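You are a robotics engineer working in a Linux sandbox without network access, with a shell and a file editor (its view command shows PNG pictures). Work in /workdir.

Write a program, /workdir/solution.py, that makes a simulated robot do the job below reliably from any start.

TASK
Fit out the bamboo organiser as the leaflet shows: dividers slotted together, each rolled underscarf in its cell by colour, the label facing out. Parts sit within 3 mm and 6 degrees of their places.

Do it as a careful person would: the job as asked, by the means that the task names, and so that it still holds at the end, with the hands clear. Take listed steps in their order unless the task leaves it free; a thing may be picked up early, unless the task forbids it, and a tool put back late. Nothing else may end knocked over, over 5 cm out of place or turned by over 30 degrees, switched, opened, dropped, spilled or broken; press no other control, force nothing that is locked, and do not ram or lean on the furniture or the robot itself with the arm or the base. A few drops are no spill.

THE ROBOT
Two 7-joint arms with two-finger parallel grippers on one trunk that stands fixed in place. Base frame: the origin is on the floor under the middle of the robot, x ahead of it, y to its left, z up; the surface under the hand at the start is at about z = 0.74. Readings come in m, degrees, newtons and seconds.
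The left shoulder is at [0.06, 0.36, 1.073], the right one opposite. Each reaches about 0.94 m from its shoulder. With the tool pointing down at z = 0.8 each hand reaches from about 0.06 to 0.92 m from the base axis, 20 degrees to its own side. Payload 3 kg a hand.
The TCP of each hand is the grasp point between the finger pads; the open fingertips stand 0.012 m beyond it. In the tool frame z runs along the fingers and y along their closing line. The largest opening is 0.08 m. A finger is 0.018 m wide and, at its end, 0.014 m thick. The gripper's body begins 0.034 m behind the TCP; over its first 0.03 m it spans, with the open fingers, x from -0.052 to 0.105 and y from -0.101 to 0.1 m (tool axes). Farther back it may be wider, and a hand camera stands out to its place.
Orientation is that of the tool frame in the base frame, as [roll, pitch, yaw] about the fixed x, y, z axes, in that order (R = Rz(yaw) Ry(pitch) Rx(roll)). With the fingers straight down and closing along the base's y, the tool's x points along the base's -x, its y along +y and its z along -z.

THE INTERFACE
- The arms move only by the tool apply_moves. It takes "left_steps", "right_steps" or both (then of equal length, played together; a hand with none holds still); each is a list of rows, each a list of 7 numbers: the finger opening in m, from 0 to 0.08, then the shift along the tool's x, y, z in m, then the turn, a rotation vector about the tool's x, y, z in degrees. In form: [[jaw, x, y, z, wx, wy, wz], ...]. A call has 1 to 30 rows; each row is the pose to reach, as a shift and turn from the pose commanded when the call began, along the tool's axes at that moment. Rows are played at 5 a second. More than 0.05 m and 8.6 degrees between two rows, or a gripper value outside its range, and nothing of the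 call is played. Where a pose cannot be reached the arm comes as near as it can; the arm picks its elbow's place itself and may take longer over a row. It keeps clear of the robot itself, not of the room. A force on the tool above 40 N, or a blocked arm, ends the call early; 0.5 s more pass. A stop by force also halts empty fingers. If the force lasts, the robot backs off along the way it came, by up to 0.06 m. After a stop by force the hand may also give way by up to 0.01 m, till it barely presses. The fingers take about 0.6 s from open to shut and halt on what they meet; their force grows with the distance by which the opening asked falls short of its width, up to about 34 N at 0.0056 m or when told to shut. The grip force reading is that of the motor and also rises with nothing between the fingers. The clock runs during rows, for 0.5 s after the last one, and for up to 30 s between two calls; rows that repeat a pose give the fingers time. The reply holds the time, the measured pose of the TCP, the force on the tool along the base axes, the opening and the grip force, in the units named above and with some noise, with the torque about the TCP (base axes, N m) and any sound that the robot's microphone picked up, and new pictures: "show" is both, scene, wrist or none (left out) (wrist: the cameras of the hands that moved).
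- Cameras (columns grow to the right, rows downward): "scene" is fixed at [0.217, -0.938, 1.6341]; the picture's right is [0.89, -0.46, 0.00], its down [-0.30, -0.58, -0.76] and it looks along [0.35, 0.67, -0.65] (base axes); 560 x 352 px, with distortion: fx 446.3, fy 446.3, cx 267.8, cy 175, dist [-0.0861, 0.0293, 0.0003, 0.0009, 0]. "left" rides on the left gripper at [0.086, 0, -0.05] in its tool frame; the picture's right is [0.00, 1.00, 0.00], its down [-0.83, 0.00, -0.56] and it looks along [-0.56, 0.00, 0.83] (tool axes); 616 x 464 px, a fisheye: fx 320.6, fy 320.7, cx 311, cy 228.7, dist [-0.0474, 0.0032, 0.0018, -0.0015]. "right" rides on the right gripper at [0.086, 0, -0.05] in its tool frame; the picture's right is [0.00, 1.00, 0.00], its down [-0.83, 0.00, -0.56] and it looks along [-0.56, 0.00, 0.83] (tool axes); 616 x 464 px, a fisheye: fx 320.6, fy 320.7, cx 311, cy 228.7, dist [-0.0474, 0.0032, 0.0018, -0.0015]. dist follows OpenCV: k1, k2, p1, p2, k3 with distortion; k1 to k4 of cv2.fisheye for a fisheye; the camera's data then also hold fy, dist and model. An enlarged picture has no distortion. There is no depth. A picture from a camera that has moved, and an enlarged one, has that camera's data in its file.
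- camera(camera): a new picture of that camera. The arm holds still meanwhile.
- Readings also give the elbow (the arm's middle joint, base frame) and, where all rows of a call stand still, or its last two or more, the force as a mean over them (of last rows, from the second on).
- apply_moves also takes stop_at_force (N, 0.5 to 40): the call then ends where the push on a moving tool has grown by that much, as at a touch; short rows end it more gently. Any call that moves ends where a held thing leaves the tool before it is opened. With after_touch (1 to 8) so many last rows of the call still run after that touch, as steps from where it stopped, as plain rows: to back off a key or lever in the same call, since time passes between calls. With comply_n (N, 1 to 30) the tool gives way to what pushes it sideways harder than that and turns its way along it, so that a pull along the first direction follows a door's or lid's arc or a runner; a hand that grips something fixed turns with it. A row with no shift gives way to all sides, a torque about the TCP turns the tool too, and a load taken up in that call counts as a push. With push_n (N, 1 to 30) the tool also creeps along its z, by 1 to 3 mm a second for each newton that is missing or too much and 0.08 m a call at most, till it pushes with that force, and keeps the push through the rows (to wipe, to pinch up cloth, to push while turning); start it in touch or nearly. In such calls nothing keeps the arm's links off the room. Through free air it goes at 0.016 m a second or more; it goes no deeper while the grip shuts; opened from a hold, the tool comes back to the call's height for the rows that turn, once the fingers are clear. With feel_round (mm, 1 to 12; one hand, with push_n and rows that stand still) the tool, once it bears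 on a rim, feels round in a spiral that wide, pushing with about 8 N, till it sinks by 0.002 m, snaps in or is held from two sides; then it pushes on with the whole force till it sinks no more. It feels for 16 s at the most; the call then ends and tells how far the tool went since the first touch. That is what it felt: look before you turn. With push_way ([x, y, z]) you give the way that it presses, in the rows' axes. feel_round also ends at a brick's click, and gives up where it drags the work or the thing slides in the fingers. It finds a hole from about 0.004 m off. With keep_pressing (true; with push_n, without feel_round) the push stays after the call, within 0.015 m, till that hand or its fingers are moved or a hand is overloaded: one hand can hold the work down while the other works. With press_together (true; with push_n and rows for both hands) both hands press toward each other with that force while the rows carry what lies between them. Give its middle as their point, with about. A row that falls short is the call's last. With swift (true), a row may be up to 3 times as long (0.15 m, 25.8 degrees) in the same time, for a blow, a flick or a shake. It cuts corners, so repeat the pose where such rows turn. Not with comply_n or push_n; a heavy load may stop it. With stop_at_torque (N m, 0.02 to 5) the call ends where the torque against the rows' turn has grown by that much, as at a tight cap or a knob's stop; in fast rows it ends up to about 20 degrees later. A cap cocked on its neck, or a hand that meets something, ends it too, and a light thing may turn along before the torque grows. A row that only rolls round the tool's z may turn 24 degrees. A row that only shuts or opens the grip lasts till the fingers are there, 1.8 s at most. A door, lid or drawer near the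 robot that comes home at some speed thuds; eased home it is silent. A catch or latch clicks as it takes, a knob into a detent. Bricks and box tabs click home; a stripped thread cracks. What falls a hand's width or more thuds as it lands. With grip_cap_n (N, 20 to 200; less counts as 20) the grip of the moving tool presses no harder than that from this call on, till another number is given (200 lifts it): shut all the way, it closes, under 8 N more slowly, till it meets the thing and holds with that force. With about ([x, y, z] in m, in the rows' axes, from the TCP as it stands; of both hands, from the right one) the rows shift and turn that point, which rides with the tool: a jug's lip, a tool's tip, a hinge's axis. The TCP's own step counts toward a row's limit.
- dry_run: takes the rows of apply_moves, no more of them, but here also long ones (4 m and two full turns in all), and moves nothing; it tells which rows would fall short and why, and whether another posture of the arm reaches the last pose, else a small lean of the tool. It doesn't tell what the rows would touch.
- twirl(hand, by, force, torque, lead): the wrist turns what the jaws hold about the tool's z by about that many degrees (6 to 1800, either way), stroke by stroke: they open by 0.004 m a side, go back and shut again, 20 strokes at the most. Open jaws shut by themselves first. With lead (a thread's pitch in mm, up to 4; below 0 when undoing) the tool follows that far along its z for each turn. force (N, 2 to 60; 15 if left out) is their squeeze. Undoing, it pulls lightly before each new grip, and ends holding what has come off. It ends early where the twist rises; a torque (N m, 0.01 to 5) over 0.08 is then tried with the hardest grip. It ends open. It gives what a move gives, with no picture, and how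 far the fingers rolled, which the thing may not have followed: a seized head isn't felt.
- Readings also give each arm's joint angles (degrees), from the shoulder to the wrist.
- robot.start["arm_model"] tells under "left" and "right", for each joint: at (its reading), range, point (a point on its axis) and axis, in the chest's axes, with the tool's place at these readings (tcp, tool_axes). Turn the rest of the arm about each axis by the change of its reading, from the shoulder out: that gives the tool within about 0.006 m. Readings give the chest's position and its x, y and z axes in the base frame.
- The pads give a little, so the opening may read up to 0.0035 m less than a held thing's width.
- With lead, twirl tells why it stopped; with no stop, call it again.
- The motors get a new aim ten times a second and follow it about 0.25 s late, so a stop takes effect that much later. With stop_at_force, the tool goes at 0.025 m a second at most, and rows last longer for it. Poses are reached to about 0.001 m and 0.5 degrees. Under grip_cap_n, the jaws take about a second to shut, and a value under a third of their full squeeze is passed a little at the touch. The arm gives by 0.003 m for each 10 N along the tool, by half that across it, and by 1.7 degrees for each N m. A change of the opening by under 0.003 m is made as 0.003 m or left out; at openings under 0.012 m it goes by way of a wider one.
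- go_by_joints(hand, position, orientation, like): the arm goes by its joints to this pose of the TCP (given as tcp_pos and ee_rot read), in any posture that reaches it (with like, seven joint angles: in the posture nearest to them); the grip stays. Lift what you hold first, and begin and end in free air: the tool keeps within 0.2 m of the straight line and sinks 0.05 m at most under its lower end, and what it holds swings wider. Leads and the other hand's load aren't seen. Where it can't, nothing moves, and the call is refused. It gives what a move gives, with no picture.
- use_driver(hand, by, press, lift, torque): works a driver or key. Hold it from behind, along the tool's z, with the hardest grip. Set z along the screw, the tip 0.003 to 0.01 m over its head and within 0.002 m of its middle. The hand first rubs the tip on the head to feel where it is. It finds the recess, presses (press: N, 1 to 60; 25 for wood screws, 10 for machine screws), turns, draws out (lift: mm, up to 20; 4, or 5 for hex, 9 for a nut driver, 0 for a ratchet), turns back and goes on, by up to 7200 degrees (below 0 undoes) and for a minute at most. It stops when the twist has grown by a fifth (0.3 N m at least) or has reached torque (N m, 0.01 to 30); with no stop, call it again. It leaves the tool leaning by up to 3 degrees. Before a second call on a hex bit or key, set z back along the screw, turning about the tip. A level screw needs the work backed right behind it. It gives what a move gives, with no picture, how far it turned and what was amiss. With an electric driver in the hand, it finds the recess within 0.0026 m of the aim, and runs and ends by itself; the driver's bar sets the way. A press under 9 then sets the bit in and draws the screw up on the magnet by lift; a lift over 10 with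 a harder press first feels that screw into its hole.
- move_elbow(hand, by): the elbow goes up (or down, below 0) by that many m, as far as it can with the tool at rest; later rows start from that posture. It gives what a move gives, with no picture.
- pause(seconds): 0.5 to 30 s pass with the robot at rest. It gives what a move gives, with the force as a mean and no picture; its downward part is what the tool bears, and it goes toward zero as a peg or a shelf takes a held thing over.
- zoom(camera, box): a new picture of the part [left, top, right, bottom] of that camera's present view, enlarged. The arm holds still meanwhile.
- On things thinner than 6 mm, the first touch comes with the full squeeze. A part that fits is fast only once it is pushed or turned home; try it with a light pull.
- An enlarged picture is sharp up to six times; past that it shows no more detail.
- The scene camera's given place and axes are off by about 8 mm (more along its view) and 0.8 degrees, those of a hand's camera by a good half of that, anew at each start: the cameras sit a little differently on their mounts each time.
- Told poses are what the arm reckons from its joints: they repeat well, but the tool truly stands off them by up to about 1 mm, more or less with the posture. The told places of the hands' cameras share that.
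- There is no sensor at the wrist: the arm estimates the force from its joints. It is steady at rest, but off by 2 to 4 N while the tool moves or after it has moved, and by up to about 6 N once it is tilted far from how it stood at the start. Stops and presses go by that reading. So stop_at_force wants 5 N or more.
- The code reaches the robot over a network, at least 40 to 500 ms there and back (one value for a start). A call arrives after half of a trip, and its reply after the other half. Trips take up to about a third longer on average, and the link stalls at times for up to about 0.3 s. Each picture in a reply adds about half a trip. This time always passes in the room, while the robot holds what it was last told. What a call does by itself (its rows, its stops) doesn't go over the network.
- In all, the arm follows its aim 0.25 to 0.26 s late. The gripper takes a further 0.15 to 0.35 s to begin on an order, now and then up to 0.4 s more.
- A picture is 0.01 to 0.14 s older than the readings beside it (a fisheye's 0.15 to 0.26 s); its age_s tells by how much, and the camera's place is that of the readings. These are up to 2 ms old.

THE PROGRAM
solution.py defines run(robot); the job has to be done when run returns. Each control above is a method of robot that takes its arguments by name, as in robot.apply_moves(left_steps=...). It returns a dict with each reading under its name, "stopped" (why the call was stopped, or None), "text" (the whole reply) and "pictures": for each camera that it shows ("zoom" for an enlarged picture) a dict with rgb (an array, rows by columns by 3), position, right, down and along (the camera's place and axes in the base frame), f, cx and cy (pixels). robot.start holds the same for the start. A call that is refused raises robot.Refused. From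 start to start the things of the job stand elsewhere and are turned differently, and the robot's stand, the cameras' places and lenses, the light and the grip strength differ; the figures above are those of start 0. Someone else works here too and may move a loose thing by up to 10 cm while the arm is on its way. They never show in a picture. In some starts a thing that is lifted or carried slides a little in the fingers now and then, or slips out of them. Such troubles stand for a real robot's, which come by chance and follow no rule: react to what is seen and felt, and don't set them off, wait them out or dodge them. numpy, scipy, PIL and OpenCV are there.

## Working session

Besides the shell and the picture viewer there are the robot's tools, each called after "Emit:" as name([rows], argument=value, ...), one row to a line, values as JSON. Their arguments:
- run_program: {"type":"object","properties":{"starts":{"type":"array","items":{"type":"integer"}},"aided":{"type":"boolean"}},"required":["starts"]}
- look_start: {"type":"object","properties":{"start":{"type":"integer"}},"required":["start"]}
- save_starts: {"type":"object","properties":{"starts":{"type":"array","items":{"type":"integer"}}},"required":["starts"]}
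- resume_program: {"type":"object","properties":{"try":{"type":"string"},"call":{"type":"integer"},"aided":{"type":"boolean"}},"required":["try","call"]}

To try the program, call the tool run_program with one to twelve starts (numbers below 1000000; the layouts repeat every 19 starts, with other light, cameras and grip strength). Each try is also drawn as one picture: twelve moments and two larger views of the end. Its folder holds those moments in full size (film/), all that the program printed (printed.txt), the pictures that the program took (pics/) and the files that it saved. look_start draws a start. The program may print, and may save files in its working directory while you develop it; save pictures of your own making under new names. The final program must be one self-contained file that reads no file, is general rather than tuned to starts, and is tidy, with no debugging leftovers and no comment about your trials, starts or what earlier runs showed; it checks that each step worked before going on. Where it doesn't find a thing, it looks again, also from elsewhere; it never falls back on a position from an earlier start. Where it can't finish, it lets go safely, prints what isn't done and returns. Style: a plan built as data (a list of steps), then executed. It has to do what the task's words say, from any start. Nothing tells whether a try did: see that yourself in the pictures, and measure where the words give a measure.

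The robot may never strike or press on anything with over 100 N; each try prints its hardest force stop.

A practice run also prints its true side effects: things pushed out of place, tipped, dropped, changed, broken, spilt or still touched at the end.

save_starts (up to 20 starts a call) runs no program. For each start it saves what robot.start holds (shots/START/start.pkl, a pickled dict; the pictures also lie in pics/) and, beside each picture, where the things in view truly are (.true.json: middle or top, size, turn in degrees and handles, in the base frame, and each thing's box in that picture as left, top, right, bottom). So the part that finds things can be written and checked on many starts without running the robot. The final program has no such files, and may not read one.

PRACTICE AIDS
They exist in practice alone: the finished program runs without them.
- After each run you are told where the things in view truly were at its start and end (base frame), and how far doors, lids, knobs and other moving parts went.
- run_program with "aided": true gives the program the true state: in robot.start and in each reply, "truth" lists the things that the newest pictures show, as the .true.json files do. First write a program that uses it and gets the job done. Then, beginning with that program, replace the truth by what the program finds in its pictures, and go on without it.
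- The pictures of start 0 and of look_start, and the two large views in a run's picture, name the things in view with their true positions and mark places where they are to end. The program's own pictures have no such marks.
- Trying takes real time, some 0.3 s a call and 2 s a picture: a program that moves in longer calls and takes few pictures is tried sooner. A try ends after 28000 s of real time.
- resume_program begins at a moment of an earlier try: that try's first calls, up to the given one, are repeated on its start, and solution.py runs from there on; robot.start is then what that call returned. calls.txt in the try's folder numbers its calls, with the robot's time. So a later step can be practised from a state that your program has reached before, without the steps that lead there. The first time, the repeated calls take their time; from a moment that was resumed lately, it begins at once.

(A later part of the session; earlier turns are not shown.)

```bash
cd /workdir; cat src/g_table.py src/h_move.py
```

```text
# ---------------------------------------------------------------- what is where

BOX_CREEP = (1.5, 1.5, 0.3, 0.6, 0, 0)


class Table:
    """What is known of the things on the table, and how it is read from pictures."""

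    def __init__(self, arms):
        self.arms = arms
        self.fixtures = [Solid.blocks((150, 1400, -1200, 900, 600, TABLE - 3))]
        self.box, self.rack = Thing("box", BOX), Thing("rack", RACK)
        self.plates = [Thing(name, kind, PLATE_COLOURS[kind], self.rack) for name, (kind, _) in RACK_SLOTS.items()]
        self.rolls = [Thing(f"{name} roll", ROLL, colour) for name, colour in COLOURS.items()]
        self.parts = {part.name: part for part in self.plates + self.rolls}

    def holder(self, part):
        return next((arm for arm in self.arms if arm.held and arm.held.part is part), None)

    def things(self, *without, sure=True):
        """The things that are in no hand and are known to stand where they were last seen, or else are not."""
        return [thing for thing in (self.box, self.rack, *self.parts.values())
                if thing.sure == sure and thing not in without and not self.holder(thing)]

    def solids(self, *without):
        return [thing.solid for thing in self.things(*without)] + [
            arm.held.part.kind.solid.at(arm.pose @ arm.held.pose)
            for arm in self.arms if arm.held and arm.held.part not in without]

    def settle(self, thing, pose):
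        """Note a thing's pose; what stands in it goes along."""
        for part in self.parts.values():
            if part.home is thing:
                part.pose = pose @ inv(thing.pose) @ part.pose
        thing.pose, thing.sure = pose, True

    def find_box(self, views, facing=0.0):
        """The box by its rim, which leaves a half turn open."""
        level = Level(views, TABLE + RIM, (250, 1000, -300, 500))
        for score, x, y, yaw in level.find(BOX.outline, facing + np.arange(-90, 90, 2.0)):
            if score > 0.27:
                return self.settle(self.box, frame(x, y, TABLE, yaw))
        raise Setback("the box is not to be seen")

    def calibrate(self, arm, views, trust):
        """Find how the hand's camera sits on its mount, and the box with it, from views of the rim."""
        box = self.box.pose
        rows, sides = [np.diag(1 / np.r_[trust, trust, 0.01, 8, 8, 8])], [np.zeros(6)]
        for view in views:
            pose, result = locate([view], BOX.outline, box, (10, 10, 10, 1.5, 0, 0))
            if result.support > 0.6:
                weight = 1 / (0.5 + norm(result.error[:3])) ** 2
                rows.append(weight * np.c_[np.eye(3), -view.told[:3, :3]])
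                sides.append(weight * (pose - box)[:3, 3])
        shifts = np.linalg.lstsq(np.vstack(rows), np.concatenate(sides), rcond=None)[0]
        box, arm.mount = frame(*shifts[:3]) @ box, arm.mount + np.r_[shifts[3:], 0, 0, 0]
        for spread, search in ((1.0, True), (3.0, False), (3.0, False)):
            mount = arm.mount
            result = fit(views, BOX.outline,
                         lambda shift, view: inv(view.told @ frame(*mount + shift[:6])) @ box @ frame(*shift[6:]),
                         spread * np.array([2, 2, 2, 0.4, 0.4, 0.4, 1.5, 1.5, 0, 0.7]), search=search)
            box, arm.mount = box @ frame(*result.shift[6:]), mount + result.shift[:6]
        if result.support < 0.65:
            raise Setback(f"the {arm.side} camera's views of the box do not agree")
        self.settle(self.box, box)

    def find_holder(self, views):
        """Turn the box's frame so that the wall with the brass posts of the label holder lies toward -y."""
        xs = np.arange(-44, 45)
        patch = np.array([[(x, -93, z) for z in range(16, 33, 2)] for x in xs], float)
        evidence = {}
        for yaw in (0, 180):
            side = self.box.pose @ frame(yaw=yaw)
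            points = transform(side, patch)
            facing = [(-unit(transform(inv(side), view.camera[:3, 3]) - patch[44, 4])[1], view) for view in views
                      if view.sees(points.reshape(-1, 3), self.solids(self.box)).all()]
            square, view = max(facing, key=lambda pair: pair[0], default=(0, None))
            if square > 0.28:
                warmth = view.sample(view.project(points)).mean(1) @ [1, 0, -1]
                evidence[yaw] = warmth[abs(abs(xs) - 30) < 4].mean() - warmth[abs(abs(xs) - 30) > 8].mean() - 0.17
        if not evidence or len(evidence) == 2 and evidence[0] * evidence[180] > 0:
            raise Setback("the label holder is not to be seen")
        if evidence.get(180, 0) > evidence.get(0, 0):
            self.box.pose = self.box.pose @ frame(yaw=180)

    def find_fixtures(self, views):
        """The standing leaflet, and the walls at the table's far and left edges."""
        level = Level(views, TABLE, (350, 1250, -500, 800))
        feet = (frame(x, y, TABLE, yaw) for _, x, y, yaw in level.find(line(420), np.arange(-16.0, 17), 20, 40) if 700 < x < 1100)
        fits = (locate(views, SHEET.outline, foot, (4, 25, 0, 1, 0, 0)) for foot in feet)
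        sheet = next((pose for pose, result in fits if result.support > 0.33), None)
        if sheet is None:
            raise Setback("the leaflet is not to be seen")
        far = [x for _, x, _, _ in level.find(line(140), [0], 300) if x > sheet[0, 3] + 170]
        left = [y for _, _, y, _ in level.find(line(500), np.arange(86.0, 95), 20, 60) if y > 400]
        if not (far and left):
            raise Setback("the table's edges are not to be seen")
        self.fixtures[1:] = [SHEET.solid.at(sheet), Solid.blocks((far[0] - 10, 1500, -1200, 900, 600, 2000)),
                             Solid.blocks((0, 1500, left[0] - 6, 1200, 600, 2000))]
        for arm in self.arms:
            arm.elbow_limit = left[0] - 135

    def find_rack(self, views):
        """The rack by the plates that still stand in it."""
        plates = [plate for plate in self.plates if plate.home is self.rack]
        tops, whole = ([edge for plate in chosen for edge in moved_edges(plate.kind.outline.edges, RACK_SLOTS[plate.name][1])]
                       for chosen in ([plate for plate in plates if plate.kind is not LABEL] or plates, plates))
        tops, whole = Outline(tops, 3.0), Outline(whole + RACK.outline.edges, 3.0)
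        level = Level(views, TABLE + tops.points[:, 2].max(), (300, 1000, 0, 680))
        trials = [locate(views, whole, frame(x, y, TABLE, yaw), (3, 3, 0, 1, 0, 0))
                  for _, x, y, yaw in level.find(tops, np.arange(-180, 180, 2.0), 4, 15)]
        pose, result = max(trials, key=lambda trial: trial[1].support, default=(None, None))
        if not result or result.support < 0.45:
            raise Setback("the rack is not to be seen")
        self.rack.pose, self.rack.sure = pose, True
        for plate in plates:
            plate.pose, plate.sure = pose @ RACK_SLOTS[plate.name][1], True

    def roll_colour(self, views, pose, solids=()):
        colours = [colour_at(view, transform(pose, ROLL_END), solids) for view in views]
        colours = [colour for colour in colours if colour is not None]
        return np.median(colours, 0) if colours else None

    def upright_rolls(self, views):
        """The poses and colours of the things that look most like standing rolls."""
        found, taken = [], self.fixtures[1:] + self.solids()
        for _, x, y, _ in Level(views, TABLE + 64, (270, 1000, -470, 250)).find(ROLL_RIM, [0], 30, 18):
            pose = frame(x, y, TABLE + 34)
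            if len(found) < len(self.rolls) and ROLL.solid.gaps(pose[None], taken)[0] > -10:
                pose, result = locate(views, ROLL.outline, pose, (2, 2, 0, 0, 0, 0), taken)
                colour = self.roll_colour(views, pose)
                if result.support > 0.42 and colour is not None:
                    found.append((pose, colour))
                    taken.append(ROLL.solid.at(pose))
        return found

    def find_rolls(self, views):
        """All nine rolls, named by their colours, and with them each camera's tint."""
        for roll in self.rolls:
            roll.sure = False
        found = self.upright_rolls([view for view in views if view.arm.side == "right"])
        if len(found) < len(self.rolls):
            raise Setback(f"only {len(found)} of the rolls are to be seen")
        poses, colours = map(np.array, zip(*found))
        palette = np.array(list(COLOURS.values()))
        distances = colour_distance(palette[:, None], colours - colours.mean(0))
        for roll, match in zip(self.rolls, linear_sum_assignment(distances ** 2)[1]):
            roll.pose, roll.sure = poses[match], True
        if max(distances[linear_sum_assignment(distances ** 2)]) > 0.25:
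            raise Setback("the rolls' colours are not those of the leaflet")
        for arm in self.arms:
            own = [view for view in views if view.arm is arm]
            seen = [(self.roll_colour(own, roll.pose, self.solids(roll)), roll) for roll in self.rolls]
            arm.tint = arm.tint + np.median([colour - roll.colour for colour, roll in seen if colour is not None], 0)

    def review_rolls(self, view):
        """Notice the rolls that no longer stand on the table where they did."""
        for roll in self.things():
            if (roll.kind is ROLL and not roll.home and roll.pose[2, 2] > 0.99
                    and unit(view.camera[:3, 3] - roll.pose[:3, 3])[2] > 0.55):
                colour = self.roll_colour([view], roll.pose, self.solids(roll))
                if colour is not None and colour_distance(colour, roll.colour) > 0.15:
                    self.confirm(roll, [view], (2, 2, 0, 0, 0, 0), 0.4)

    def confirm(self, thing, views, spread, least=0.5, about=None):
        """Fit a thing near where it is believed to be. True if it is there."""
        pose, result = locate(views, thing.kind.outline, thing.pose, spread, self.solids(thing), about=about)
        thing.sure = result.support > least
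        if thing.sure:
            self.settle(thing, pose)
        return thing.sure

    def sits(self, part, views, within=2.2):
        """Whether the part is seen to sit in its place."""
        goal = self.box.pose @ LEAFLET[part.name]
        pose, result = locate(views, part.kind.outline, goal, part.kind.play, self.solids(part), about=goal)
        error = numbers(inv(goal) @ pose)
        note("check", part.name, round(result.support, 2), result.count, error.round(1))
        part.sure = result.support > 0.35 and norm(error[:2]) < within and abs(error[2]) < 4.5 and abs(error[3:]).max() < 5
        part.pose, part.home = (pose, self.box) if part.sure else (part.pose, None)
        return part.sure

    def find_again(self, thing, views, middle):
        """Look for a thing in views of the table round the middle. True if it is found."""
        with suppress(Setback):
            if thing is self.box:
                self.find_box(views, numbers(thing.pose)[3])
            elif thing.home is self.rack:
                self.find_rack(views)
        if thing is self.box:
            return self.confirm(thing, views, (3, 3, 0.3, 1.5, 0, 0))
        if thing.home is self.rack and self.confirm(thing, views, (1.5, 0.5, 0.3, 0.5, 0, 0)):
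            return True
        thing.home = None
        if norm((thing.pose - self.box.pose @ LEAFLET[thing.name])[:2, 3]) < 30:
            if self.confirm(self.box, views, BOX_CREEP) and self.sits(thing, views):
                return True
        firm = self.fixtures[:2] + self.solids(thing, *self.plates)
        pose = Search(thing, views, firm, [plate.solid for plate in self.things(thing) if plate in self.plates]).find(middle)
        if pose is None:
            return False
        if thing.kind in (ROLL, LABEL):
            pose = max(pose @ frames(0, 0, 0, (0, 180), 0, (0, 180)), key=lambda alike: (alike * thing.pose)[:3, :3].sum())
        self.settle(thing, pose)
        if pose[2, 2] > 0.997 and abs(thing.kind.underside(pose) - TABLE) < 4:
            standing = frame(*pose[:2, 3], TABLE - thing.kind.underside(frame()), numbers(pose)[3])
            if thing.kind.solid.gaps(standing[None], self.solids(thing))[0] > -3:
                thing.pose = standing
                self.confirm(thing, views, (1, 1, 0, 0.5, 0, 0), 0.4)
        note("found", thing.name, numbers(thing.pose).round(1), thing.sure)
        return thing.sure


# ---------------------------------------------------------------- finding the way

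CARRY_HEIGHT = 832.0
BACK_OFF = 50.0
APPROACH, RELEASE = 16.0, 10.0
ELBOW_ROOM = 150.0
DETOUR = 10.0


def raised(pose, by):
    return frame(z=by) @ pose


@dataclass
class Way:
    """An arm and grip for a part, and the hand's pose at the end of a leg. That ends at the "goal", at a
    free "spot", or in the air, from where another way goes on."""
    cost: float
    hand: np.ndarray = None
    part: Thing = None
    arm: Arm = None
    grip: Grip = None
    then: "str | Way" = None


def cheapest(ways):
    return min(ways, key=lambda way: way.cost, default=Way(np.inf))


class Planner:
    """Chooses stances, viewpoints and routes that keep clear of everything on the table."""

    def __init__(self, table):
        self.table, self.ceiling = table, []

    def gaps(self, arm, poses):
        """The least gap of the hand and its load at each pose."""
        obstacles = self.table.fixtures + self.ceiling + self.table.solids(arm.held and arm.held.part)
        obstacles += [hand_solid(other.width).at(other.pose) for other in self.table.arms if other is not arm]
        gaps = hand_solid(arm.held.width if arm.held else max(arm.jaw, arm.width)).gaps(poses, obstacles)
        return np.minimum(gaps, arm.held.part.kind.solid.gaps(poses @ arm.held.pose, obstacles)) if arm.held else gaps

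    def route(self, arm, goal):
        """The stops of a clear way to the goal, or None."""
        ways = sorted(product((0, 900, 960, 1030), (0, 60, 130, 220)), key=lambda way: max(way[0], 860) + way[1])
        for margin, back, (height, pull) in product((15, 6), (0, 100), ways):
            stops = [frame(-pull, 0, max(0, height - pose[2, 3])) @ pose for pose in (arm.pose, goal @ frame(z=back))] + [goal]
            path = np.array([arm.pose, *arm.path(stops, 15, 6)])
            gaps = self.gaps(arm, path)
            steps = np.r_[0, np.cumsum(norm(np.diff(path[:, :3, 3], axis=0), axis=1))] / 8
            needed = np.minimum(margin, np.minimum(gaps[0] + steps, gaps[-1] + steps[-1] - steps)) - 1.5
            if (gaps >= needed).all() and arm.posture(path[1:])[1].min() > 3:
                return [stop for before, stop in zip([arm.pose] + stops, stops) if not np.allclose(before, stop)]
        return None

    def travel(self, arm, goal):
        stops = self.route(arm, goal)
        if stops is None:
            raise Setback(f"there is no clear way for the {arm.side} hand")
        if stops:
            arm.sweep(*stops)

    def look_at(self, arm, target, bearing, lean, distance):
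        """A view of the target from as near to the given direction and distance as the arm can come."""
        changes = np.array(list(product(range(-90, 91, 15), range(-24, 17, 8), (0, 30, 70))), float)
        changes = changes[np.argsort(abs(changes) @ [1 / 15, 1 / 8, 1 / 40])]
        bearings, leans, distances = (changes + [bearing, lean, distance]).T
        poses = frame(yaw=bearings, pitch=leans - 22)
        poses[:, :3, 3] = target + frame(yaw=bearings, pitch=leans)[:, :3, 2] * distances[:, None]
        poses = poses @ frame(*-CAMERA_IN_HAND)
        for pose in poses[(self.gaps(arm, poses) > 15) & (arm.posture(poses)[1] > 10) & (leans > -3)][:12]:
            stops = self.route(arm, pose)
            if stops:
                arm.sweep(*stops)
                return [arm.look()]
        return []

    def stance(self, arm, part, grip, poses, opened, others=()):
        """The cost of the easiest hand pose that holds the part by the grip at one of the poses, and that pose."""
        poses = (poses[:, None] @ part.kind.turns).reshape(-1, 4, 4)
        hands = poses @ grip.pose
        level = hands[:, 2, 2] > 0.45
        if not level.any():
            return np.inf, None
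        poses, hands = poses[level], hands[level]
        lift = max(0, CARRY_HEIGHT - part.kind.underside(poses[0]))
        stages = np.concatenate([hands, hands @ frame(z=BACK_OFF / 2), hands @ frame(z=BACK_OFF), raised(hands, lift)])
        obstacles = [*self.table.fixtures, *self.table.solids(part), *others]
        gaps = hand_solid(min(WIDEST, grip.width + opened)).gaps(stages, obstacles).reshape(4, -1).min(0)
        across = -hands[:, 1, 3] * np.sign(arm.rest[1, 3])
        room, fits = np.full(len(hands), -1.0), (gaps > 1) & (across < 280) & (hands[:, 1, 3] > -500)
        if fits.any():
            room[fits] = arm.posture(stages[np.tile(fits, 4)])[1].reshape(4, -1).min(0)
        twist = abs(arm.numbers(hands)[:, 3] - arm.bearing(hands[:, :3, 3]))
        costs = 25 / np.maximum(gaps - 0.5, 0.5) + 35 / np.maximum(room - 3.5, 0.5) + twist / 200
        costs += np.interp(across, (130, 245, 280), (0, 6, 30)) + np.interp(hands[:, 2, 2], (0.45, 0.6), (20, 0))
        costs[room <= 4] = np.inf
        return costs.min() + grip.cost, hands[costs.argmin()]

    def holds(self, part, pose, opened):
        """The ways in which the arms can hold the part at the pose."""
        ways = [Way(*self.stance(arm, part, grip, pose[None], opened), part, arm, grip)
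                for arm, grip in product(self.table.arms, part.kind.grips)]
        return [way for way in ways if way.cost < np.inf]

    def starts(self, part):
        holder = self.table.holder(part)
        return [Way(0.0, holder.pose, part, holder, holder.held.grip)] if holder else self.holds(part, part.pose, APPROACH)

    def to_poses(self, starts, poses, then, further_cost=0.0):
        stances = [self.stance(start.arm, start.part, start.grip, poses, RELEASE) for start in starts if len(poses)]
        return cheapest(replace(start, cost=start.cost + cost + further_cost, hand=hand, then=then)
                        for start, (cost, hand) in zip(starts, stances))

    def to_other_hand(self, start, end):
        """The hands meet in the air, each leaning to its own side."""
        lean = -45 * np.sign(start.arm.rest[1, 3])
        hands = (frames((520, 620), 0, 1000, 0, 0, lean)[:, None] @ frames(0, 0, 0, (0, 90, 180, 270), 0, 0)).reshape(-1, 4, 4)
        ways = []
        for hand, room in zip(hands, start.arm.posture(hands)[1]):
            if room > 8:
                giver = hand_solid(start.grip.width + APPROACH).at(hand)
                cost, _ = self.stance(end.arm, end.part, end.grip, (hand @ inv(start.grip.pose))[None], APPROACH, [giver])
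                ways.append(replace(start, cost=start.cost + 35 / room + cost + end.cost, hand=hand, then=end))
        return cheapest(ways)

    def to_goal(self, starts, goal):
        """The best next leg for a part: straight to the goal, over to the other hand, or to a free spot."""
        part, held = starts[0].part, starts[0].arm.held
        upright = [start for start in starts if start.grip.rank == 1]
        best = self.to_poses(upright, goal[None], "goal", 10 * DETOUR if held and held.doubtful else 0)
        if best.cost < 2 * DETOUR or part.kind is LABEL:
            return best
        ends = [end for end in self.holds(part, goal, RELEASE) if end.grip.rank == 1 and not end.grip.askew]
        halfways = [Way(3 * DETOUR, None, part, arm, grip) for arm, grip in product(self.table.arms, part.kind.grips) if grip.deeper]
        for start, end in sorted(product(starts, ends + halfways), key=lambda pair: pair[0].cost + pair[1].cost):
            if end.grip.rank == start.grip.rank + 1 and start.arm is not end.arm and start.cost + end.cost + 5 < best.cost:
                best = cheapest([best, self.to_other_hand(start, end)])
        for turned, detour in ((frame(), DETOUR), (frame(roll=90), 4 * DETOUR)):
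            further_cost = detour + cheapest(ends).cost
            if best.cost > cheapest(starts).cost + further_cost:
                best = cheapest([best, self.to_poses(starts, self.free_spots(part, turned), "spot", further_cost)])
        return best

    def way(self, part, goal):
        """The next leg toward the goal. Where no hand has room at the part, one beside it is set aside."""
        def distance(other):
            return norm((other.pose - part.pose)[:2, 3])

        others = [other for other in self.table.parts.values()
                  if other is not part and other.home is not self.table.box and other.kind is not LABEL]
        aside = [other for other in others if self.table.holder(other)]
        if not aside and (starts := self.starts(part)):
            ways = [self.to_goal(starts, goal)]
        else:
            aside = aside or [other for other in sorted(others, key=distance) if distance(other) < ELBOW_ROOM]
            ways = (self.to_poses(self.starts(other), self.free_spots(other, frame(), part), "spot") for other in aside)
        way = next((way for way in ways if way.cost < np.inf), None)
        if way is None:
            raise Setback(f"neither hand can bring the {part.name} to its place")
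        return way

    def free_spots(self, part, turned, away_from=None):
        """The handiest poses for the part on the free table between the arms."""
        poses = frames(range(400, 681, 40), range(-200, 241, 40), TABLE - part.kind.underside(turned), 0, 0, 0) @ turned
        if away_from:
            poses = poses[norm((poses - away_from.pose)[:, :2, 3], axis=1) > ELBOW_ROOM + 10]
        gaps = part.kind.solid.gaps(poses, self.table.fixtures[1:] + self.table.solids(part), 100)
        order = np.argsort(norm(poses[:, :2, 3] - [500, 0], axis=1) / 6 - gaps)
        return poses[order[gaps[order] > 20][:6]]

    @contextmanager
    def keeping_above(self, height):
        """Meanwhile, routes keep over this height, whatever may stand on the table."""
        self.ceiling = [Solid.blocks((150, 1400, -1200, 900, TABLE, height))]
        try:
            yield
        finally:
            self.ceiling = []
```

```bash
cd /workdir; cat src/i_job.py; cat dev/t48.py; cat dev/t49.py; cat dev/wrap.py; cat dev/drop.py dev/x_plates.py
```

```text
# ---------------------------------------------------------------- the job

TOLERANCE = 3.0
SLIDE = 13.0
LABEL_DROP = 14.0


class Job:
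    def __init__(self, robot):
        link = Link(robot)
        self.left, self.right = self.arms = Arm(link, "left"), Arm(link, "right")
        self.table = Table(self.arms)
        self.planner = Planner(self.table)
        self.fresh_views = [View(robot.start["pictures"][arm.side], arm) for arm in self.arms]
        self.surveys = 0

    def use(self, arm):
        """Send the other arm out of the way."""
        for other in self.arms:
            if other is not arm and norm(other.pose - other.rest) > 10:
                self.planner.travel(other, other.rest)
        return arm

    def survey(self):
        """Find all things and how the cameras sit. Each new survey looks from other places."""
        table, again = self.table, self.surveys
        views, self.fresh_views, self.surveys = self.fresh_views, [], again + 1
        for thing in table.things():
            thing.sure = False
        with self.planner.keeping_above(CARRY_HEIGHT):
            for arm, spots in ((self.right, [(400, -260), (680, -260), (660, -40), (400, -40)]), (self.left, [(540, 110), (560, 330)])):
                self.use(arm)
                for x, y in spots:
                    arm.sweep(frame(x - 25 * again, y - 20 * again, 1025 + 15 * again))
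                    views.append(arm.look())
            table.find_box(views_by(self.left, views))
            table.find_fixtures(views)
            middle, yaw = transform(table.box.pose, [0, 0, RIM]), numbers(table.box.pose)[3] + 20 * again
            for arm, trust, wishes in ((self.left, 20, [(yaw + 90, 36, 220), (yaw - 90, 36, 220), (yaw, 6, 200), (yaw + 180, 14, 190)]),
                                       (self.right, 1, [(-30, 20, 200), (30, 36, 230), (120, 10, 200)])):
                for wish in sorted(wishes, key=lambda wish: arm.numbers(frame(*middle, wish[0]))[3]):
                    views += self.planner.look_at(self.use(arm), middle, *wish)
                table.calibrate(arm, views_by(arm, views), trust)
        table.find_fixtures(views)
        table.find_rolls(views)
        table.find_rack(views_by(self.left, views))
        table.find_holder(views)

    def look_round(self, middle):
        """Views of a spot on the table from four sides, by the nearer hand."""
        arm, target = self.right if middle[1] < 80 else self.left, np.r_[middle, TABLE + 20]
        with self.planner.keeping_above(CARRY_HEIGHT + 35):
            views = [view for turn, lean in ((0, 8), (80, 28), (-80, 28), (0, 34))
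                     for view in self.planner.look_at(self.use(arm), target, arm.bearing(target) + turn, lean, 240)]
        for view in views:
            self.table.review_rolls(view)
        return views

    def search(self, thing):
        """Look for a thing where it was last known, then round about."""
        middles = thing.pose[:2, 3] + np.vstack([[0, 0], ring(200, 0, 6)[:6, :2]])
        for middle in middles.clip((380, -380), (820, 400)):
            views = self.look_round(middle)
            if len(views) > 2 and self.table.find_again(thing, views, middle):
                return
        raise Setback(f"the {thing.name} is nowhere to be seen")

    def take(self, part, arm, grip):
        """Take the part up from where it stands, or out of the other hand."""
        giver = self.table.holder(part)
        others = [hand_solid(giver.width + APPROACH).at(giver.pose)] if giver else []
        arm.jaw = opened = min(WIDEST, grip.width + APPROACH)
        for _ in range(3):
            cost, hand = self.planner.stance(arm, part, grip, part.pose[None], APPROACH, others)
            if cost == np.inf:
                raise Setback(f"there is no room to take the {part.name}")
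            self.planner.travel(arm, hand @ frame(z=BACK_OFF))
            view, before = arm.look(), part.pose
            self.table.review_rolls(view)
            spread, about = ((3, 2, 1.5, 3, 3, 2), before) if giver else ((2.5, 2.5, 0.3, 1, 0, 0), None)
            if not (part.sure and self.table.confirm(part, [view], spread, 0.4, about)):
                raise Setback(f"the {part.name} is not where it was")
            if norm((part.pose - before)[:3, 3]) < 3:
                break
        hand = part.pose @ inv(before) @ hand if part.kind is not ROLL else frame(*(part.pose - before)[:3, 3]) @ hand
        if not self.close_on(arm, hand, grip):
            arm.stay(opened)
            arm.move(hand @ frame(z=BACK_OFF), stride=10)
            part.sure = bool(giver)
            raise Setback(f"the fingers did not get hold of the {part.name}")
        in_hand = inv(arm.pose) @ hand @ frame(roll=grip.askew) @ inv(grip.pose)
        in_hand[1, 3] = 0
        arm.held, part.home = Hold(part, in_hand, grip.width), None
        if giver:
            self.let_go(giver)
        else:
            arm.move(raised(arm.pose, CARRY_HEIGHT - part.kind.underside(part.pose)), stride=12)

    def close_on(self, arm, hand, grip):
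        """Bring the open fingers to the hand's pose and shut them. True if they meet the grip's width."""
        if arm.move(hand @ frame(z=BACK_OFF * 0.7), hand @ frame(z=grip.deeper / 2), stride=5, guard=8):
            return False
        if grip.deeper:
            arm.move(hand @ frame(z=-grip.deeper), stride=1, guard=7)
        arm.stay(0)
        return abs(arm.width - grip.width) < min(3.5, grip.width / 2)

    def sight(self, arm):
        """Take a picture and see in it whether the box and the rolls still stand where they did."""
        view = arm.look()
        self.table.review_rolls(view)
        if not self.table.confirm(self.table.box, [view], BOX_CREEP):
            raise Setback("the box is not where it was")
        return view

    def hand_over(self, giver, hand, onward):
        held = giver.held
        self.planner.travel(giver, hand)
        held.part.pose, held.part.sure = giver.pose @ held.pose, True
        self.take(held.part, onward.arm, onward.grip)

    def set_down(self, arm, hand):
        """Lower what the hand holds onto the table."""
        part, pose = arm.held.part, hand @ arm.held.pose
        self.planner.travel(arm, raised(hand, CARRY_HEIGHT - TABLE))
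        self.table.review_rolls(arm.look())
        if arm.move(raised(hand, 25), stride=5, guard=8):
            raise Setback(f"something is in the way of the {part.name}")
        arm.move(raised(hand, -5), stride=2, guard=7)
        self.let_go(arm)
        self.table.settle(part, pose)

    def refit_hold(self, arm, view):
        """How a plate sits in the fingers; a slide or turn in them counts only where it is distinct."""
        held = arm.held
        start = pose = view.hand @ held.pose
        for spread in ((0.3, 1, 3, 0.7, 5, 0.5), (0.3, 0.5, 2, 0.4, 2, 0.3)):
            pose, result = locate([view], held.part.kind.outline, pose, spread, about=view.hand)
        change = numbers(inv(view.hand) @ pose @ inv(held.pose))
        if abs(change[4]) < 2 and abs(change[2]) < 3:
            pose, result = locate([view], held.part.kind.outline, start, (0, 1, 0, 0.5, 0, 0), about=view.hand)
        return inv(view.hand) @ pose if result.support > 0.45 else held.pose

    def put(self, arm, hand):
        """Carry the held part over the box and lower it into its place, which it has at that pose of the hand."""
        held, box = arm.held, self.table.box
        kind, place = held.part.kind, inv(box.pose) @ hand @ held.pose
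        seat, side = kind.underside(place), np.sign(held.pose[0, 0])
        corner = frame(*kind.solid.halves[0, :3] * [side, 0, -1])

        def aim(height, along=0.0, across=0.0, tilt=0.0):
            """The hand's pose with the part's far lower corner at that height over the table."""
            offset = frame(side * along, across) @ corner @ frame(pitch=-side * tilt) @ inv(corner)
            return box.pose @ raised(place, height - seat) @ offset @ inv(held.pose)

        lower = self.lower_roll if kind is ROLL else self.lower_label if kind is LABEL else self.lower_divider
        self.planner.travel(arm, aim(CARRY_HEIGHT - TABLE))
        for attempt in range(5):
            if lower(arm, aim, seat, attempt):
                return self.let_go(arm)
            arm.move(raised(arm.pose, aim(CARRY_HEIGHT - TABLE)[2, 3] - arm.pose[2, 3]), stride=6)
        held.doubtful = True
        raise Setback(f"the {held.part.name} does not go in")

    def lower_roll(self, arm, aim, seat, attempt):
        """True if the roll went down to its seat; it may hang lower in the fingers than it did."""
        self.sight(arm)
        along = (0, 3, -3, 6, -6)[attempt]
        arm.move(aim(CARRY_HEIGHT - TABLE - 4, along))
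        arm.move(aim(RIM - 12, along), aim(seat - 3), stride=3, guard=8)
        return arm.pose[2, 3] - aim(seat)[2, 3] < SLIDE

    def lower_divider(self, arm, aim, seat, attempt):
        """Dip the far end between its ribs, draw it against the wall, and let the near end follow."""
        arm.held.pose = self.refit_hold(arm, self.sight(arm))
        across, more = ((0, 0), (0, 0), (0.8, 1), (-0.8, 1), (0, 2.5))[attempt]
        tilt = np.degrees(5.3 / arm.held.part.kind.solid.halves[0, 0])
        arm.move(aim(RIM + 12, -2.5 - more, across, tilt), stride=8)
        if arm.move(aim(RIM - 7, -2.5 - more, across, tilt), stride=2, guard=8):
            return False
        arm.move(aim(RIM - 7, 1.3 + more, across, tilt), stride=1, guard=10)
        if not arm.move(aim(RIM - 8, 1.3 + more, across), aim(RIM - 11, 0.5 + more), stride=1, turn=0.7, guard=9):
            arm.move(aim(seat - 3, 0.5 + more), stride=3, guard=8)
        return arm.pose[2, 3] - aim(seat)[2, 3] < SLIDE

    def lower_label(self, arm, aim, seat, attempt):
        """Rest the label on the wall, which levels it and tells its height. Then dip the corner under the
        fingers into the holder, draw it against the post there, and let the other corner follow."""
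        held, view = arm.held, self.sight(arm)
        if attempt:
            held.pose = self.refit_hold(arm, view)
        arm.move(aim(RIM + 22, 0, 5.5), stride=8)
        if not arm.move(aim(RIM - 12, 0, 5.5), stride=2, guard=9):
            return False
        held.pose = inv(arm.pose) @ raised(arm.pose @ held.pose, aim(RIM)[2, 3] - arm.pose[2, 3])
        self.sight(arm)
        arm.move(aim(RIM + 4, 0, 5.5), aim(RIM + 4, -3, -2, 7), stride=4, turn=3)
        if arm.move(aim(HOLDER + 5, -3, -2, 7), aim(HOLDER + 5, -3, 1.2, 7), aim(HOLDER - 4, -3, 1.2, 7), stride=1.5, guard=8):
            return False
        arm.move(aim(HOLDER - 4, 2, 1.2, 7), stride=1, guard=10)
        if arm.move(aim(HOLDER - 5, 2, 1.2), aim(seat, 0.8, 0.4), stride=1, turn=1, guard=10):
            return False
        return angle_between(self.refit_hold(arm, arm.look())[:3, 0], held.pose[:3, 0]) < 6.5

    def let_go(self, arm):
        held, arm.held = arm.held, None
        held.part.pose = arm.pose @ held.pose
        arm.stay(max(held.width + 9, 12.2))
        arm.move(arm.pose @ frame(z=BACK_OFF), stride=10)

    def check(self, part, arm):
        """Look whether the part sits in its place; a plate is also looked at from its side."""
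        table, views = self.table, [arm.look()]
        if part.kind is not ROLL:
            goal = table.box.pose @ LEAFLET[part.name]
            facing = numbers(goal)[3] + 90
            if part.kind is not LABEL:
                facing = min(facing, facing + 180, key=lambda yaw: abs(wrap(yaw - arm.bearing(goal[:3, 3]))))
            views += self.planner.look_at(arm, goal[:3, 3], facing, 30, 170)
        part.sure = False
        if not (table.confirm(table.box, views, BOX_CREEP) and table.sits(part, views)):
            raise Setback(f"the {part.name} is not seen to sit in its place")

    def fit_in(self, name):
        """Bring a part into its place, leg by leg, from wherever it is."""
        table, part = self.table, self.table.parts[name]
        for _ in range(16):
            for stray in table.things(sure=False):
                self.search(stray)
            if part.home is table.box:
                return
            way = self.planner.way(part, raised(table.box.pose @ LEAFLET[name], LABEL_DROP * (part.kind is LABEL)))
            arm = self.use(way.arm)
            if not arm.held:
                self.take(way.part, arm, way.grip)
            elif way.then == "goal":
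                self.put(arm, way.hand)
                self.check(part, arm)
            elif way.then == "spot":
                self.set_down(arm, way.hand)
            else:
                self.hand_over(arm, way.hand, way.then)
        raise Setback(f"the {name} comes no nearer to its place")

    def inspect(self):
        """Look the whole box over, and fit again what does not sit in its place."""
        table = self.table
        views = self.look_round(table.box.pose[:2, 3])
        if table.confirm(table.box, views, BOX_CREEP):
            for part in table.things(table.box, table.rack):
                table.sits(part, views, TOLERANCE)
        for name in LEAFLET:
            self.fit_in(name)

    def clear_hands(self):
        self.use(None)

    def withdraw(self):
        """Lift the hands straight up from among the things."""
        for arm in self.arms:
            arm.check_hold()
            if arm.pose[2, 3] < 895:
                arm.move(raised(arm.pose, 900 - arm.pose[2, 3]), stride=8)

    def give_up(self):
        """Set down what a hand still holds, on a free spot if it can be reached, and clear the hands."""
        for arm in self.arms:
            with suppress(Setback):
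                self.withdraw()
                if arm.held:
                    part, turned = arm.held.part, arm.pose @ arm.held.pose
                    turned[:3, 3] = 0
                    cost, hand = self.planner.stance(arm, part, arm.held.grip, self.planner.free_spots(part, turned), RELEASE)
                    if cost < np.inf:
                        self.set_down(self.use(arm), hand)
            with suppress(Setback):
                if arm.held:
                    arm.move(raised(arm.pose, TABLE - arm.held.part.kind.underside(arm.pose @ arm.held.pose)), stride=4, guard=8)
                    self.let_go(arm)
        with suppress(Setback):
            self.clear_hands()


@dataclass
class Step:
    name: str
    action: callable
    arguments: tuple = ()
    attempts: int = 3


PLAN = [Step("survey the table", Job.survey),
        *(Step(f"fit the {name}", Job.fit_in, (name,), 6) for name in LEAFLET),
        Step("inspect the organiser", Job.inspect),
        Step("clear the hands", Job.clear_hands)]


def carry_out(job, step):
    """True if the step worked in one of its attempts."""
    for attempt in range(step.attempts):
        try:
            if attempt:
                job.withdraw()
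            step.action(job, *step.arguments)
            return True
        except Setback as setback:
            print(f"{step.name}: {setback}")
    return False


def run(robot):
    job = Job(robot)
    for index, step in enumerate(PLAN):
        if not carry_out(job, step):
            job.give_up()
            print("Not done:", "; ".join(step.name for step in PLAN[index:]))
            return
    print("All parts are seen to sit in their places.")
from off import *
import off, sol_dev, re
def loadcase(p):
    c=pickle.load(open(p,'rb')); L={0:(0,0,c['start']),**c['log']}; d=at.__defaults__[0]; d.clear(); d[p]=L
    ids=list(c['log']); job,_=at(p,ids[0]); views=[]
    for i in ids:
        j,v=at(p,i); v.arm=getattr(job,v.arm.side); views.append(v)
    return c,job,views
def one(p):
    c,job,views=loadcase(p); T=job.table; part=T.parts[c['name']]; t0=time.time(); t=c['truth']; N=[]
    sol_dev.note=lambda *a: N.append(a) if a[0]=='cand' else None
    ok=T.find_again(part,views,c['mid']); tc=np.array(t['centre'])*1000 if t else np.full(3,np.nan)
    near=abs(tc[:2]-c['mid']).max()<150; err=norm(part.pose[:3,3]-tc)
    verdict=('ok' if err<4 else 'WRONG') if ok else ('MISS' if near else 'none')
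    return '%s %-5s %s true %s %s/%s found %s %.0fs %s'%(p[-14:-4],verdict,c['name'][:12],tc.round(),t and t['yaw'],t and t['tilt'],numbers(part.pose).round() if ok else '',time.time()-t0,[(n[1][0],float(n[-1])) if len(n)>2 else float(n[-1]) for n in N])
if __name__=='__main__':
    from multiprocessing import Pool
    P=[p for p in sorted(glob.glob('/workdir/dev/cs/*.pkl')) if re.search(sys.argv[1],p[-14:]+pickle.load(open(p,'rb'))['name'])]
    with Pool(2) as pool:
        for s in pool.imap(one,P): print(re.sub(r'\. +|\.(?=\])',' ',s),flush=True)
from t48 import *
ims=[]
for key in sys.argv[1:]:
    c,job,views=loadcase('/workdir/dev/cs/%s.pkl'%key); T=job.table; part=T.parts[c['name']]; t=c['truth']
    solids=T.fixtures[:2]+T.solids(part); S=Search(part,views,solids)
    tc=np.array(t['centre'])*1000
    P=frames(*tc,t['yaw'],0,(t['tilt'],-t['tilt'])); sc=S.score(P); p=P[sc.argmax()]
    Q=p@frame(*(np.random.randn(3000,6)*[1,1,1,.7,.7,3]).T); sq=S.score(Q); q=Q[sq.argmax()]
    pose,res=locate(views,part.kind.outline,q,[2,.5,.5,.4,.4,3],solids[1:],about=q)
    marks=S.unlikeness(transform(q,part.kind.marks))
    print(key,'score',sc.round(2),sq.max().round(2),'marks',marks.mean().round(2),'gap',[(n.name[:9],g) for n in T.things(part) if (g:=round(part.kind.solid.gaps(p[None],[n.solid])[0],1))<4],'support',round(res.support,2),res.count,numbers(inv(p)@pose).round(1))
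    ims+=[draw(v,[(part.kind.outline,p)],1,150/np.percentile(v.rgb,95)).crop((130,40,500,340)) for v in views]
mont(ims,4)


# ======== development wrapper
import pickle, time, traceback, base64, builtins
JOB=[None]; RESUME=None
def snap(job):
    if job is None or not hasattr(job,'table'): return None
    T=job.table
    return dict(arms={a.side:(a.mount,a.tint,a.elbow_limit,a.jaw,a.held and (a.held.part.name,a.held.pose.copy(),a.held.width)) for a in job.arms},
        things={t.name:(t.pose,t.sure,t.home and t.home.name) for t in [T.box,T.rack,*T.parts.values()]},
        fix=[(f.centres,f.halves,f.directions) for f in T.fixtures], step=STEP[0])
def restore(job,s):
    T=job.table; by={t.name:t for t in [T.box,T.rack,*T.parts.values()]}
    for n,(p,su,h) in s['things'].items(): by[n].pose,by[n].sure,by[n].home=p,su,by.get(h)
    T.fixtures=[Solid(*f) for f in s['fix']]
    for a in job.arms:
        a.mount,a.tint,a.elbow_limit,a.jaw,h=s['arms'][a.side]
        a.held=h and Hold(by[h[0]],h[1],h[2])
STEP=[None]; NOTES=[]; ROBOT=[None]
def note(*a): NOTES.append('#%d '%(len(ROBOT[0].log)-1)+' '.join(map(str,a)))
class Log:
    def __init__(s, robot):
        s.robot=robot; s.start=robot.start; s.Refused=robot.Refused; s.log=[('start',{},robot.start,None)]
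    def __getattr__(s, name):
        def f(**kw):
            st=snap(JOB[0])
            try: r=getattr(s.robot,name)(**kw)
            except s.Refused as e: s.log.append((name,kw,{'refused':str(e)},st)); raise
            s.log.append((name,kw,r,st)); return r
        return f
_init=Job.__init__
def _new_init(self,robot):
    if RESUME and not robot.start.get('pictures',{}).get('left') or RESUME and not robot.start['pictures'].get('right') or RESUME and 'arm_model' not in robot.start:
        robot.start={**RESUME['start'],**robot.start,'pictures':RESUME['start']['pictures']}
    _init(self,robot); JOB[0]=self
    if RESUME: restore(self,RESUME['state']); self.views=[]
Job.__init__=_new_init
def _traced(step):
    act=step.action
    def f(*a,**k):
        STEP[0]=step.name; return act(*a,**k)
    step.action=f
for _s in PLAN: _traced(_s)
_run=run
def run(robot):
    robot=ROBOT[0]=Log(robot); global print
    print=lambda *a,**k: builtins.print('#%d'%(len(robot.log)-1),*a,**k)
    if RESUME: del PLAN[:[s.name for s in PLAN].index(RESUME['state']['step'])]
    t0=time.time()
    try: _run(robot)
    finally:
        print('cpu',round(time.process_time()),'real',round(time.time()-t0))
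        open('notes.txt','w').write('\n'.join(NOTES)+'\n')
        pickle.dump(robot.log,open('log.pkl','wb'))

# ======== practice harness: let parts go on purpose while they are carried
import random as _random
DROP=dict(plan=None,armed=None,rng=None)
_play=Arm.play
def _dropping_play(self,path,guard=None):
    D=DROP
    if self.held and D['armed'] is not None and not guard:
        if D['armed']<len(path):
            n=int(D['armed']); D['armed']=None; R=D['rng']
            if n: _play(self,path[:n])
            if R.random()<TILTED:
                h=self.pose; lift=12 if self.held.part.kind is ROLL else 25
                self.move(raised(h,lift)@frame(roll=R.choice([-1,1])*R.uniform(*((15,35) if self.held.part.kind is ROLL else (4,14))),pitch=R.uniform(-10,10)))
            note('DROP',self.held.part.name)
            self.link.call('apply_moves',**{self.side+'_steps':[[(self.held.width+14)/1000,0,0,0,0,0,0]]*5})
            self.lose_hold()
        D['armed']-=len(path)
    return _play(self,path,guard)
Arm.play=_dropping_play
_take=Job.take
def _arming_take(self,part,*a,**k):
    D=DROP
    if D['rng'] is None:
        D['rng']=R=_random.Random(int(abs(self.table.box.pose[0,3])*1000)); D['plan']=drop_plan(R)
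    D['armed']=None
    if part.name in D['plan'] and part.name in STEP[0]: D['plan'].remove(part.name); D['armed']=D['rng'].uniform(4,26)
    return _take(self,part,*a,**k)
Job.take=_arming_take
TILTED=0.3
del PLAN[5:-1]
def drop_plan(R): return list(LEAFLET)[:4]
```

```bash
cd /workdir; cat dev/off.py | head -80; cat dev/ed.py; ls dev/cs | tr '\n' ' '
```

```text
import sys,pickle,numpy as np,glob,time,types,os
sys.path.insert(0,'/workdir')
src=''.join(open(f).read() for f in sorted(glob.glob('/workdir/src/[a-z]_*.py')))
open('/tmp/sol_dev.py','w').write(src+'\ndef note(*a): pass\n')
sys.path.insert(0,'/tmp')
from sol_dev import *
from PIL import Image,ImageDraw
np.set_printoptions(precision=2,suppress=True,linewidth=200)
class Rb:
    class Refused(Exception): pass
def load(folder):
    L=pickle.load(open(folder+'/log.pkl','rb'))
    rb=Rb(); rb.start=L[0][2]; link=Link(rb); A={s:Arm(link,s) for s in('left','right')}
    V={'left':[],'right':[]}; truth={}
    for i,e in enumerate(L):
        r=e[2]
        if 'left_tcp_pos' in r: link.readings=r
        for t in r.get('truth',[]): truth[(t['name'],tuple(t['centre']))]=t
        for s in A:
            if s in r.get('pictures',{}):
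                v=View(r['pictures'][s],A[s]); v.rgb=r['pictures'][s]['rgb']; v.pic=r['pictures'][s]; v.i=i; v.truth=r.get('truth'); V[s].append(v)
    return link,A,V,list(truth.values())
def tpose(t):
    T=frame(*np.array(t['centre'])*1000,t['yaw'])
    return T@frame(0,3.0,-25) if 'bamboo' in t['name'] else T
def draw(v,items,scale=1,gain=1.0):
    im=Image.fromarray((v.rgb*float(gain)).clip(0,255).astype(np.uint8)).resize((int(616*scale),int(464*scale)),Image.LANCZOS); d=ImageDraw.Draw(im)
    for k,(o,T) in enumerate(items):
        c=o.shown((inv(T)@v.camera)[:3,3]); P=transform(T,o.points[c]); P=P[v.sees(P)]
        for u in (v.project(P)+.5)*scale: d.point(tuple(u),fill=[(0,255,0),(255,0,255),(0,255,255)][k%3])
    return im
def mont(ims,cols=3,out='/tmp/m.png'):
    w=max(i.width for i in ims);h=max(i.height for i in ims)
    M=Image.new('RGB',(w*cols,h*((len(ims)+cols-1)//cols)))
    for k,i in enumerate(ims): M.paste(i,((k%cols)*w,(k//cols)*h))
    M.save(out)
def surveys():
    d={}
    for f in sorted(glob.glob('/workdir/runs/0[01][0-9]_start*')):
        n=int(f.split('start')[1])
        if 38<=n<=56 and int(f.split('/')[-1][:3])<=12: d[n]=f
    return d
def calibrated(only=None):
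    cal=pickle.load(open('/workdir/dev/cal.pkl','rb'))
    for n,f in sorted(surveys().items()):
        if only and n not in only: continue
        link,A,V,truth=load(f)
        for s in A: A[s].mount=cal[n][s][0]
        yield n,A,V,truth,cal[n]['left'][1]
def at(folder,i,_c={}):
    """Job state and view of log entry i."""
    if folder not in _c: _c.clear(); _c[folder]=pickle.load(open(folder+'/log.pkl','rb'))
    L=_c[folder]; rb=Rb(); rb.start=L[0][2]
    st=L[i][3]
    job=Job.__new__(Job); link=Link(rb); job.left,job.right=job.arms=Arm(link,'left'),Arm(link,'right'); T=job.table=Table(job.arms); job.planner=Planner(T); job.views=[]
    by={t.name:t for t in [T.box,T.rack,*T.parts.values()]}
    for n,(p,su,h) in st['things'].items(): by[n].pose,by[n].sure,by[n].home=p,su,by.get(h)
    T.fixtures=[Solid(*f) for f in st['fix']]
    for a in job.arms:
        a.mount,a.tint,a.elbow_limit,a.jaw,h=st['arms'][a.side]; a.held=h and Hold(by[h[0]],h[1],h[2])
    r=L[i][2]; link.readings=r; v=None
    for a in job.arms:
        if a.side in r.get('pictures',{}):
            v=View(r['pictures'][a.side],a); v.rgb=r['pictures'][a.side]['rgb']; v.truth=r.get('truth'); v.i=i
    return job,v
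def pics(folder):
    L=pickle.load(open(folder+'/log.pkl','rb'))
    return [i for i,e in enumerate(L) if i and e[2].get('pictures')]
def sub(p,a,b):
    p='/workdir/src/'+p; s=open(p).read(); assert s.count(a)==1,(p,a,s.count(a)); open(p,'w').write(s.replace(a,b))
def between(p,a,b,new):
    p='/workdir/src/'+p; s=open(p).read(); i=s.index(a); j=s.index(b,i+1) if b else len(s); open(p,'w').write(s[:i]+new+s[j:])
017_76_077.pkl 017_76_094.pkl 017_77_045.pkl 017_77_095.pkl 017_78_040.pkl 017_78_076.pkl 017_79_045.pkl 017_79_125.pkl 017_80_075.pkl 017_80_092.pkl 017_81_042.pkl 017_81_050.pkl 017_81_066.pkl 017_81_097.pkl 017_82_042.pkl 017_82_070.pkl 017_83_042.pkl 018_84_117.pkl 018_84_159.pkl 018_84_188.pkl 018_84_217.pkl 018_84_271.pkl 018_85_056.pkl 018_85_175.pkl 018_85_203.pkl 018_85_217.pkl 018_85_281.pkl 018_85_296.pkl 018_85_304.pkl 018_85_313.pkl 018_85_321.pkl 018_85_330.pkl 018_87_114.pkl 018_87_168.pkl 018_87_279.pkl 018_87_342.pkl 018_88_112.pkl 018_88_174.pkl 018_88_202.pkl 018_88_278.pkl 018_89_091.pkl 018_89_149.pkl 018_89_157.pkl 018_89_168.pkl 020_90_041.pkl 020_90_085.pkl 020_90_117.pkl 020_90_163.pkl 020_91_062.pkl 020_91_077.pkl 020_91_110.pkl 020_92_044.pkl 020_92_091.pkl 020_92_099.pkl 020_93_042.pkl 020_94_042.pkl 020_95_043.pkl 020_95_076.pkl 020_95_109.pkl 020_95_117.pkl 020_95_125.pkl 020_95_133.pkl 020_95_149.pkl 020_95_157.pkl 020_95_171.pkl 020_95_180.pkl 020_95_204.pkl 020_95_249.pkl 
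```

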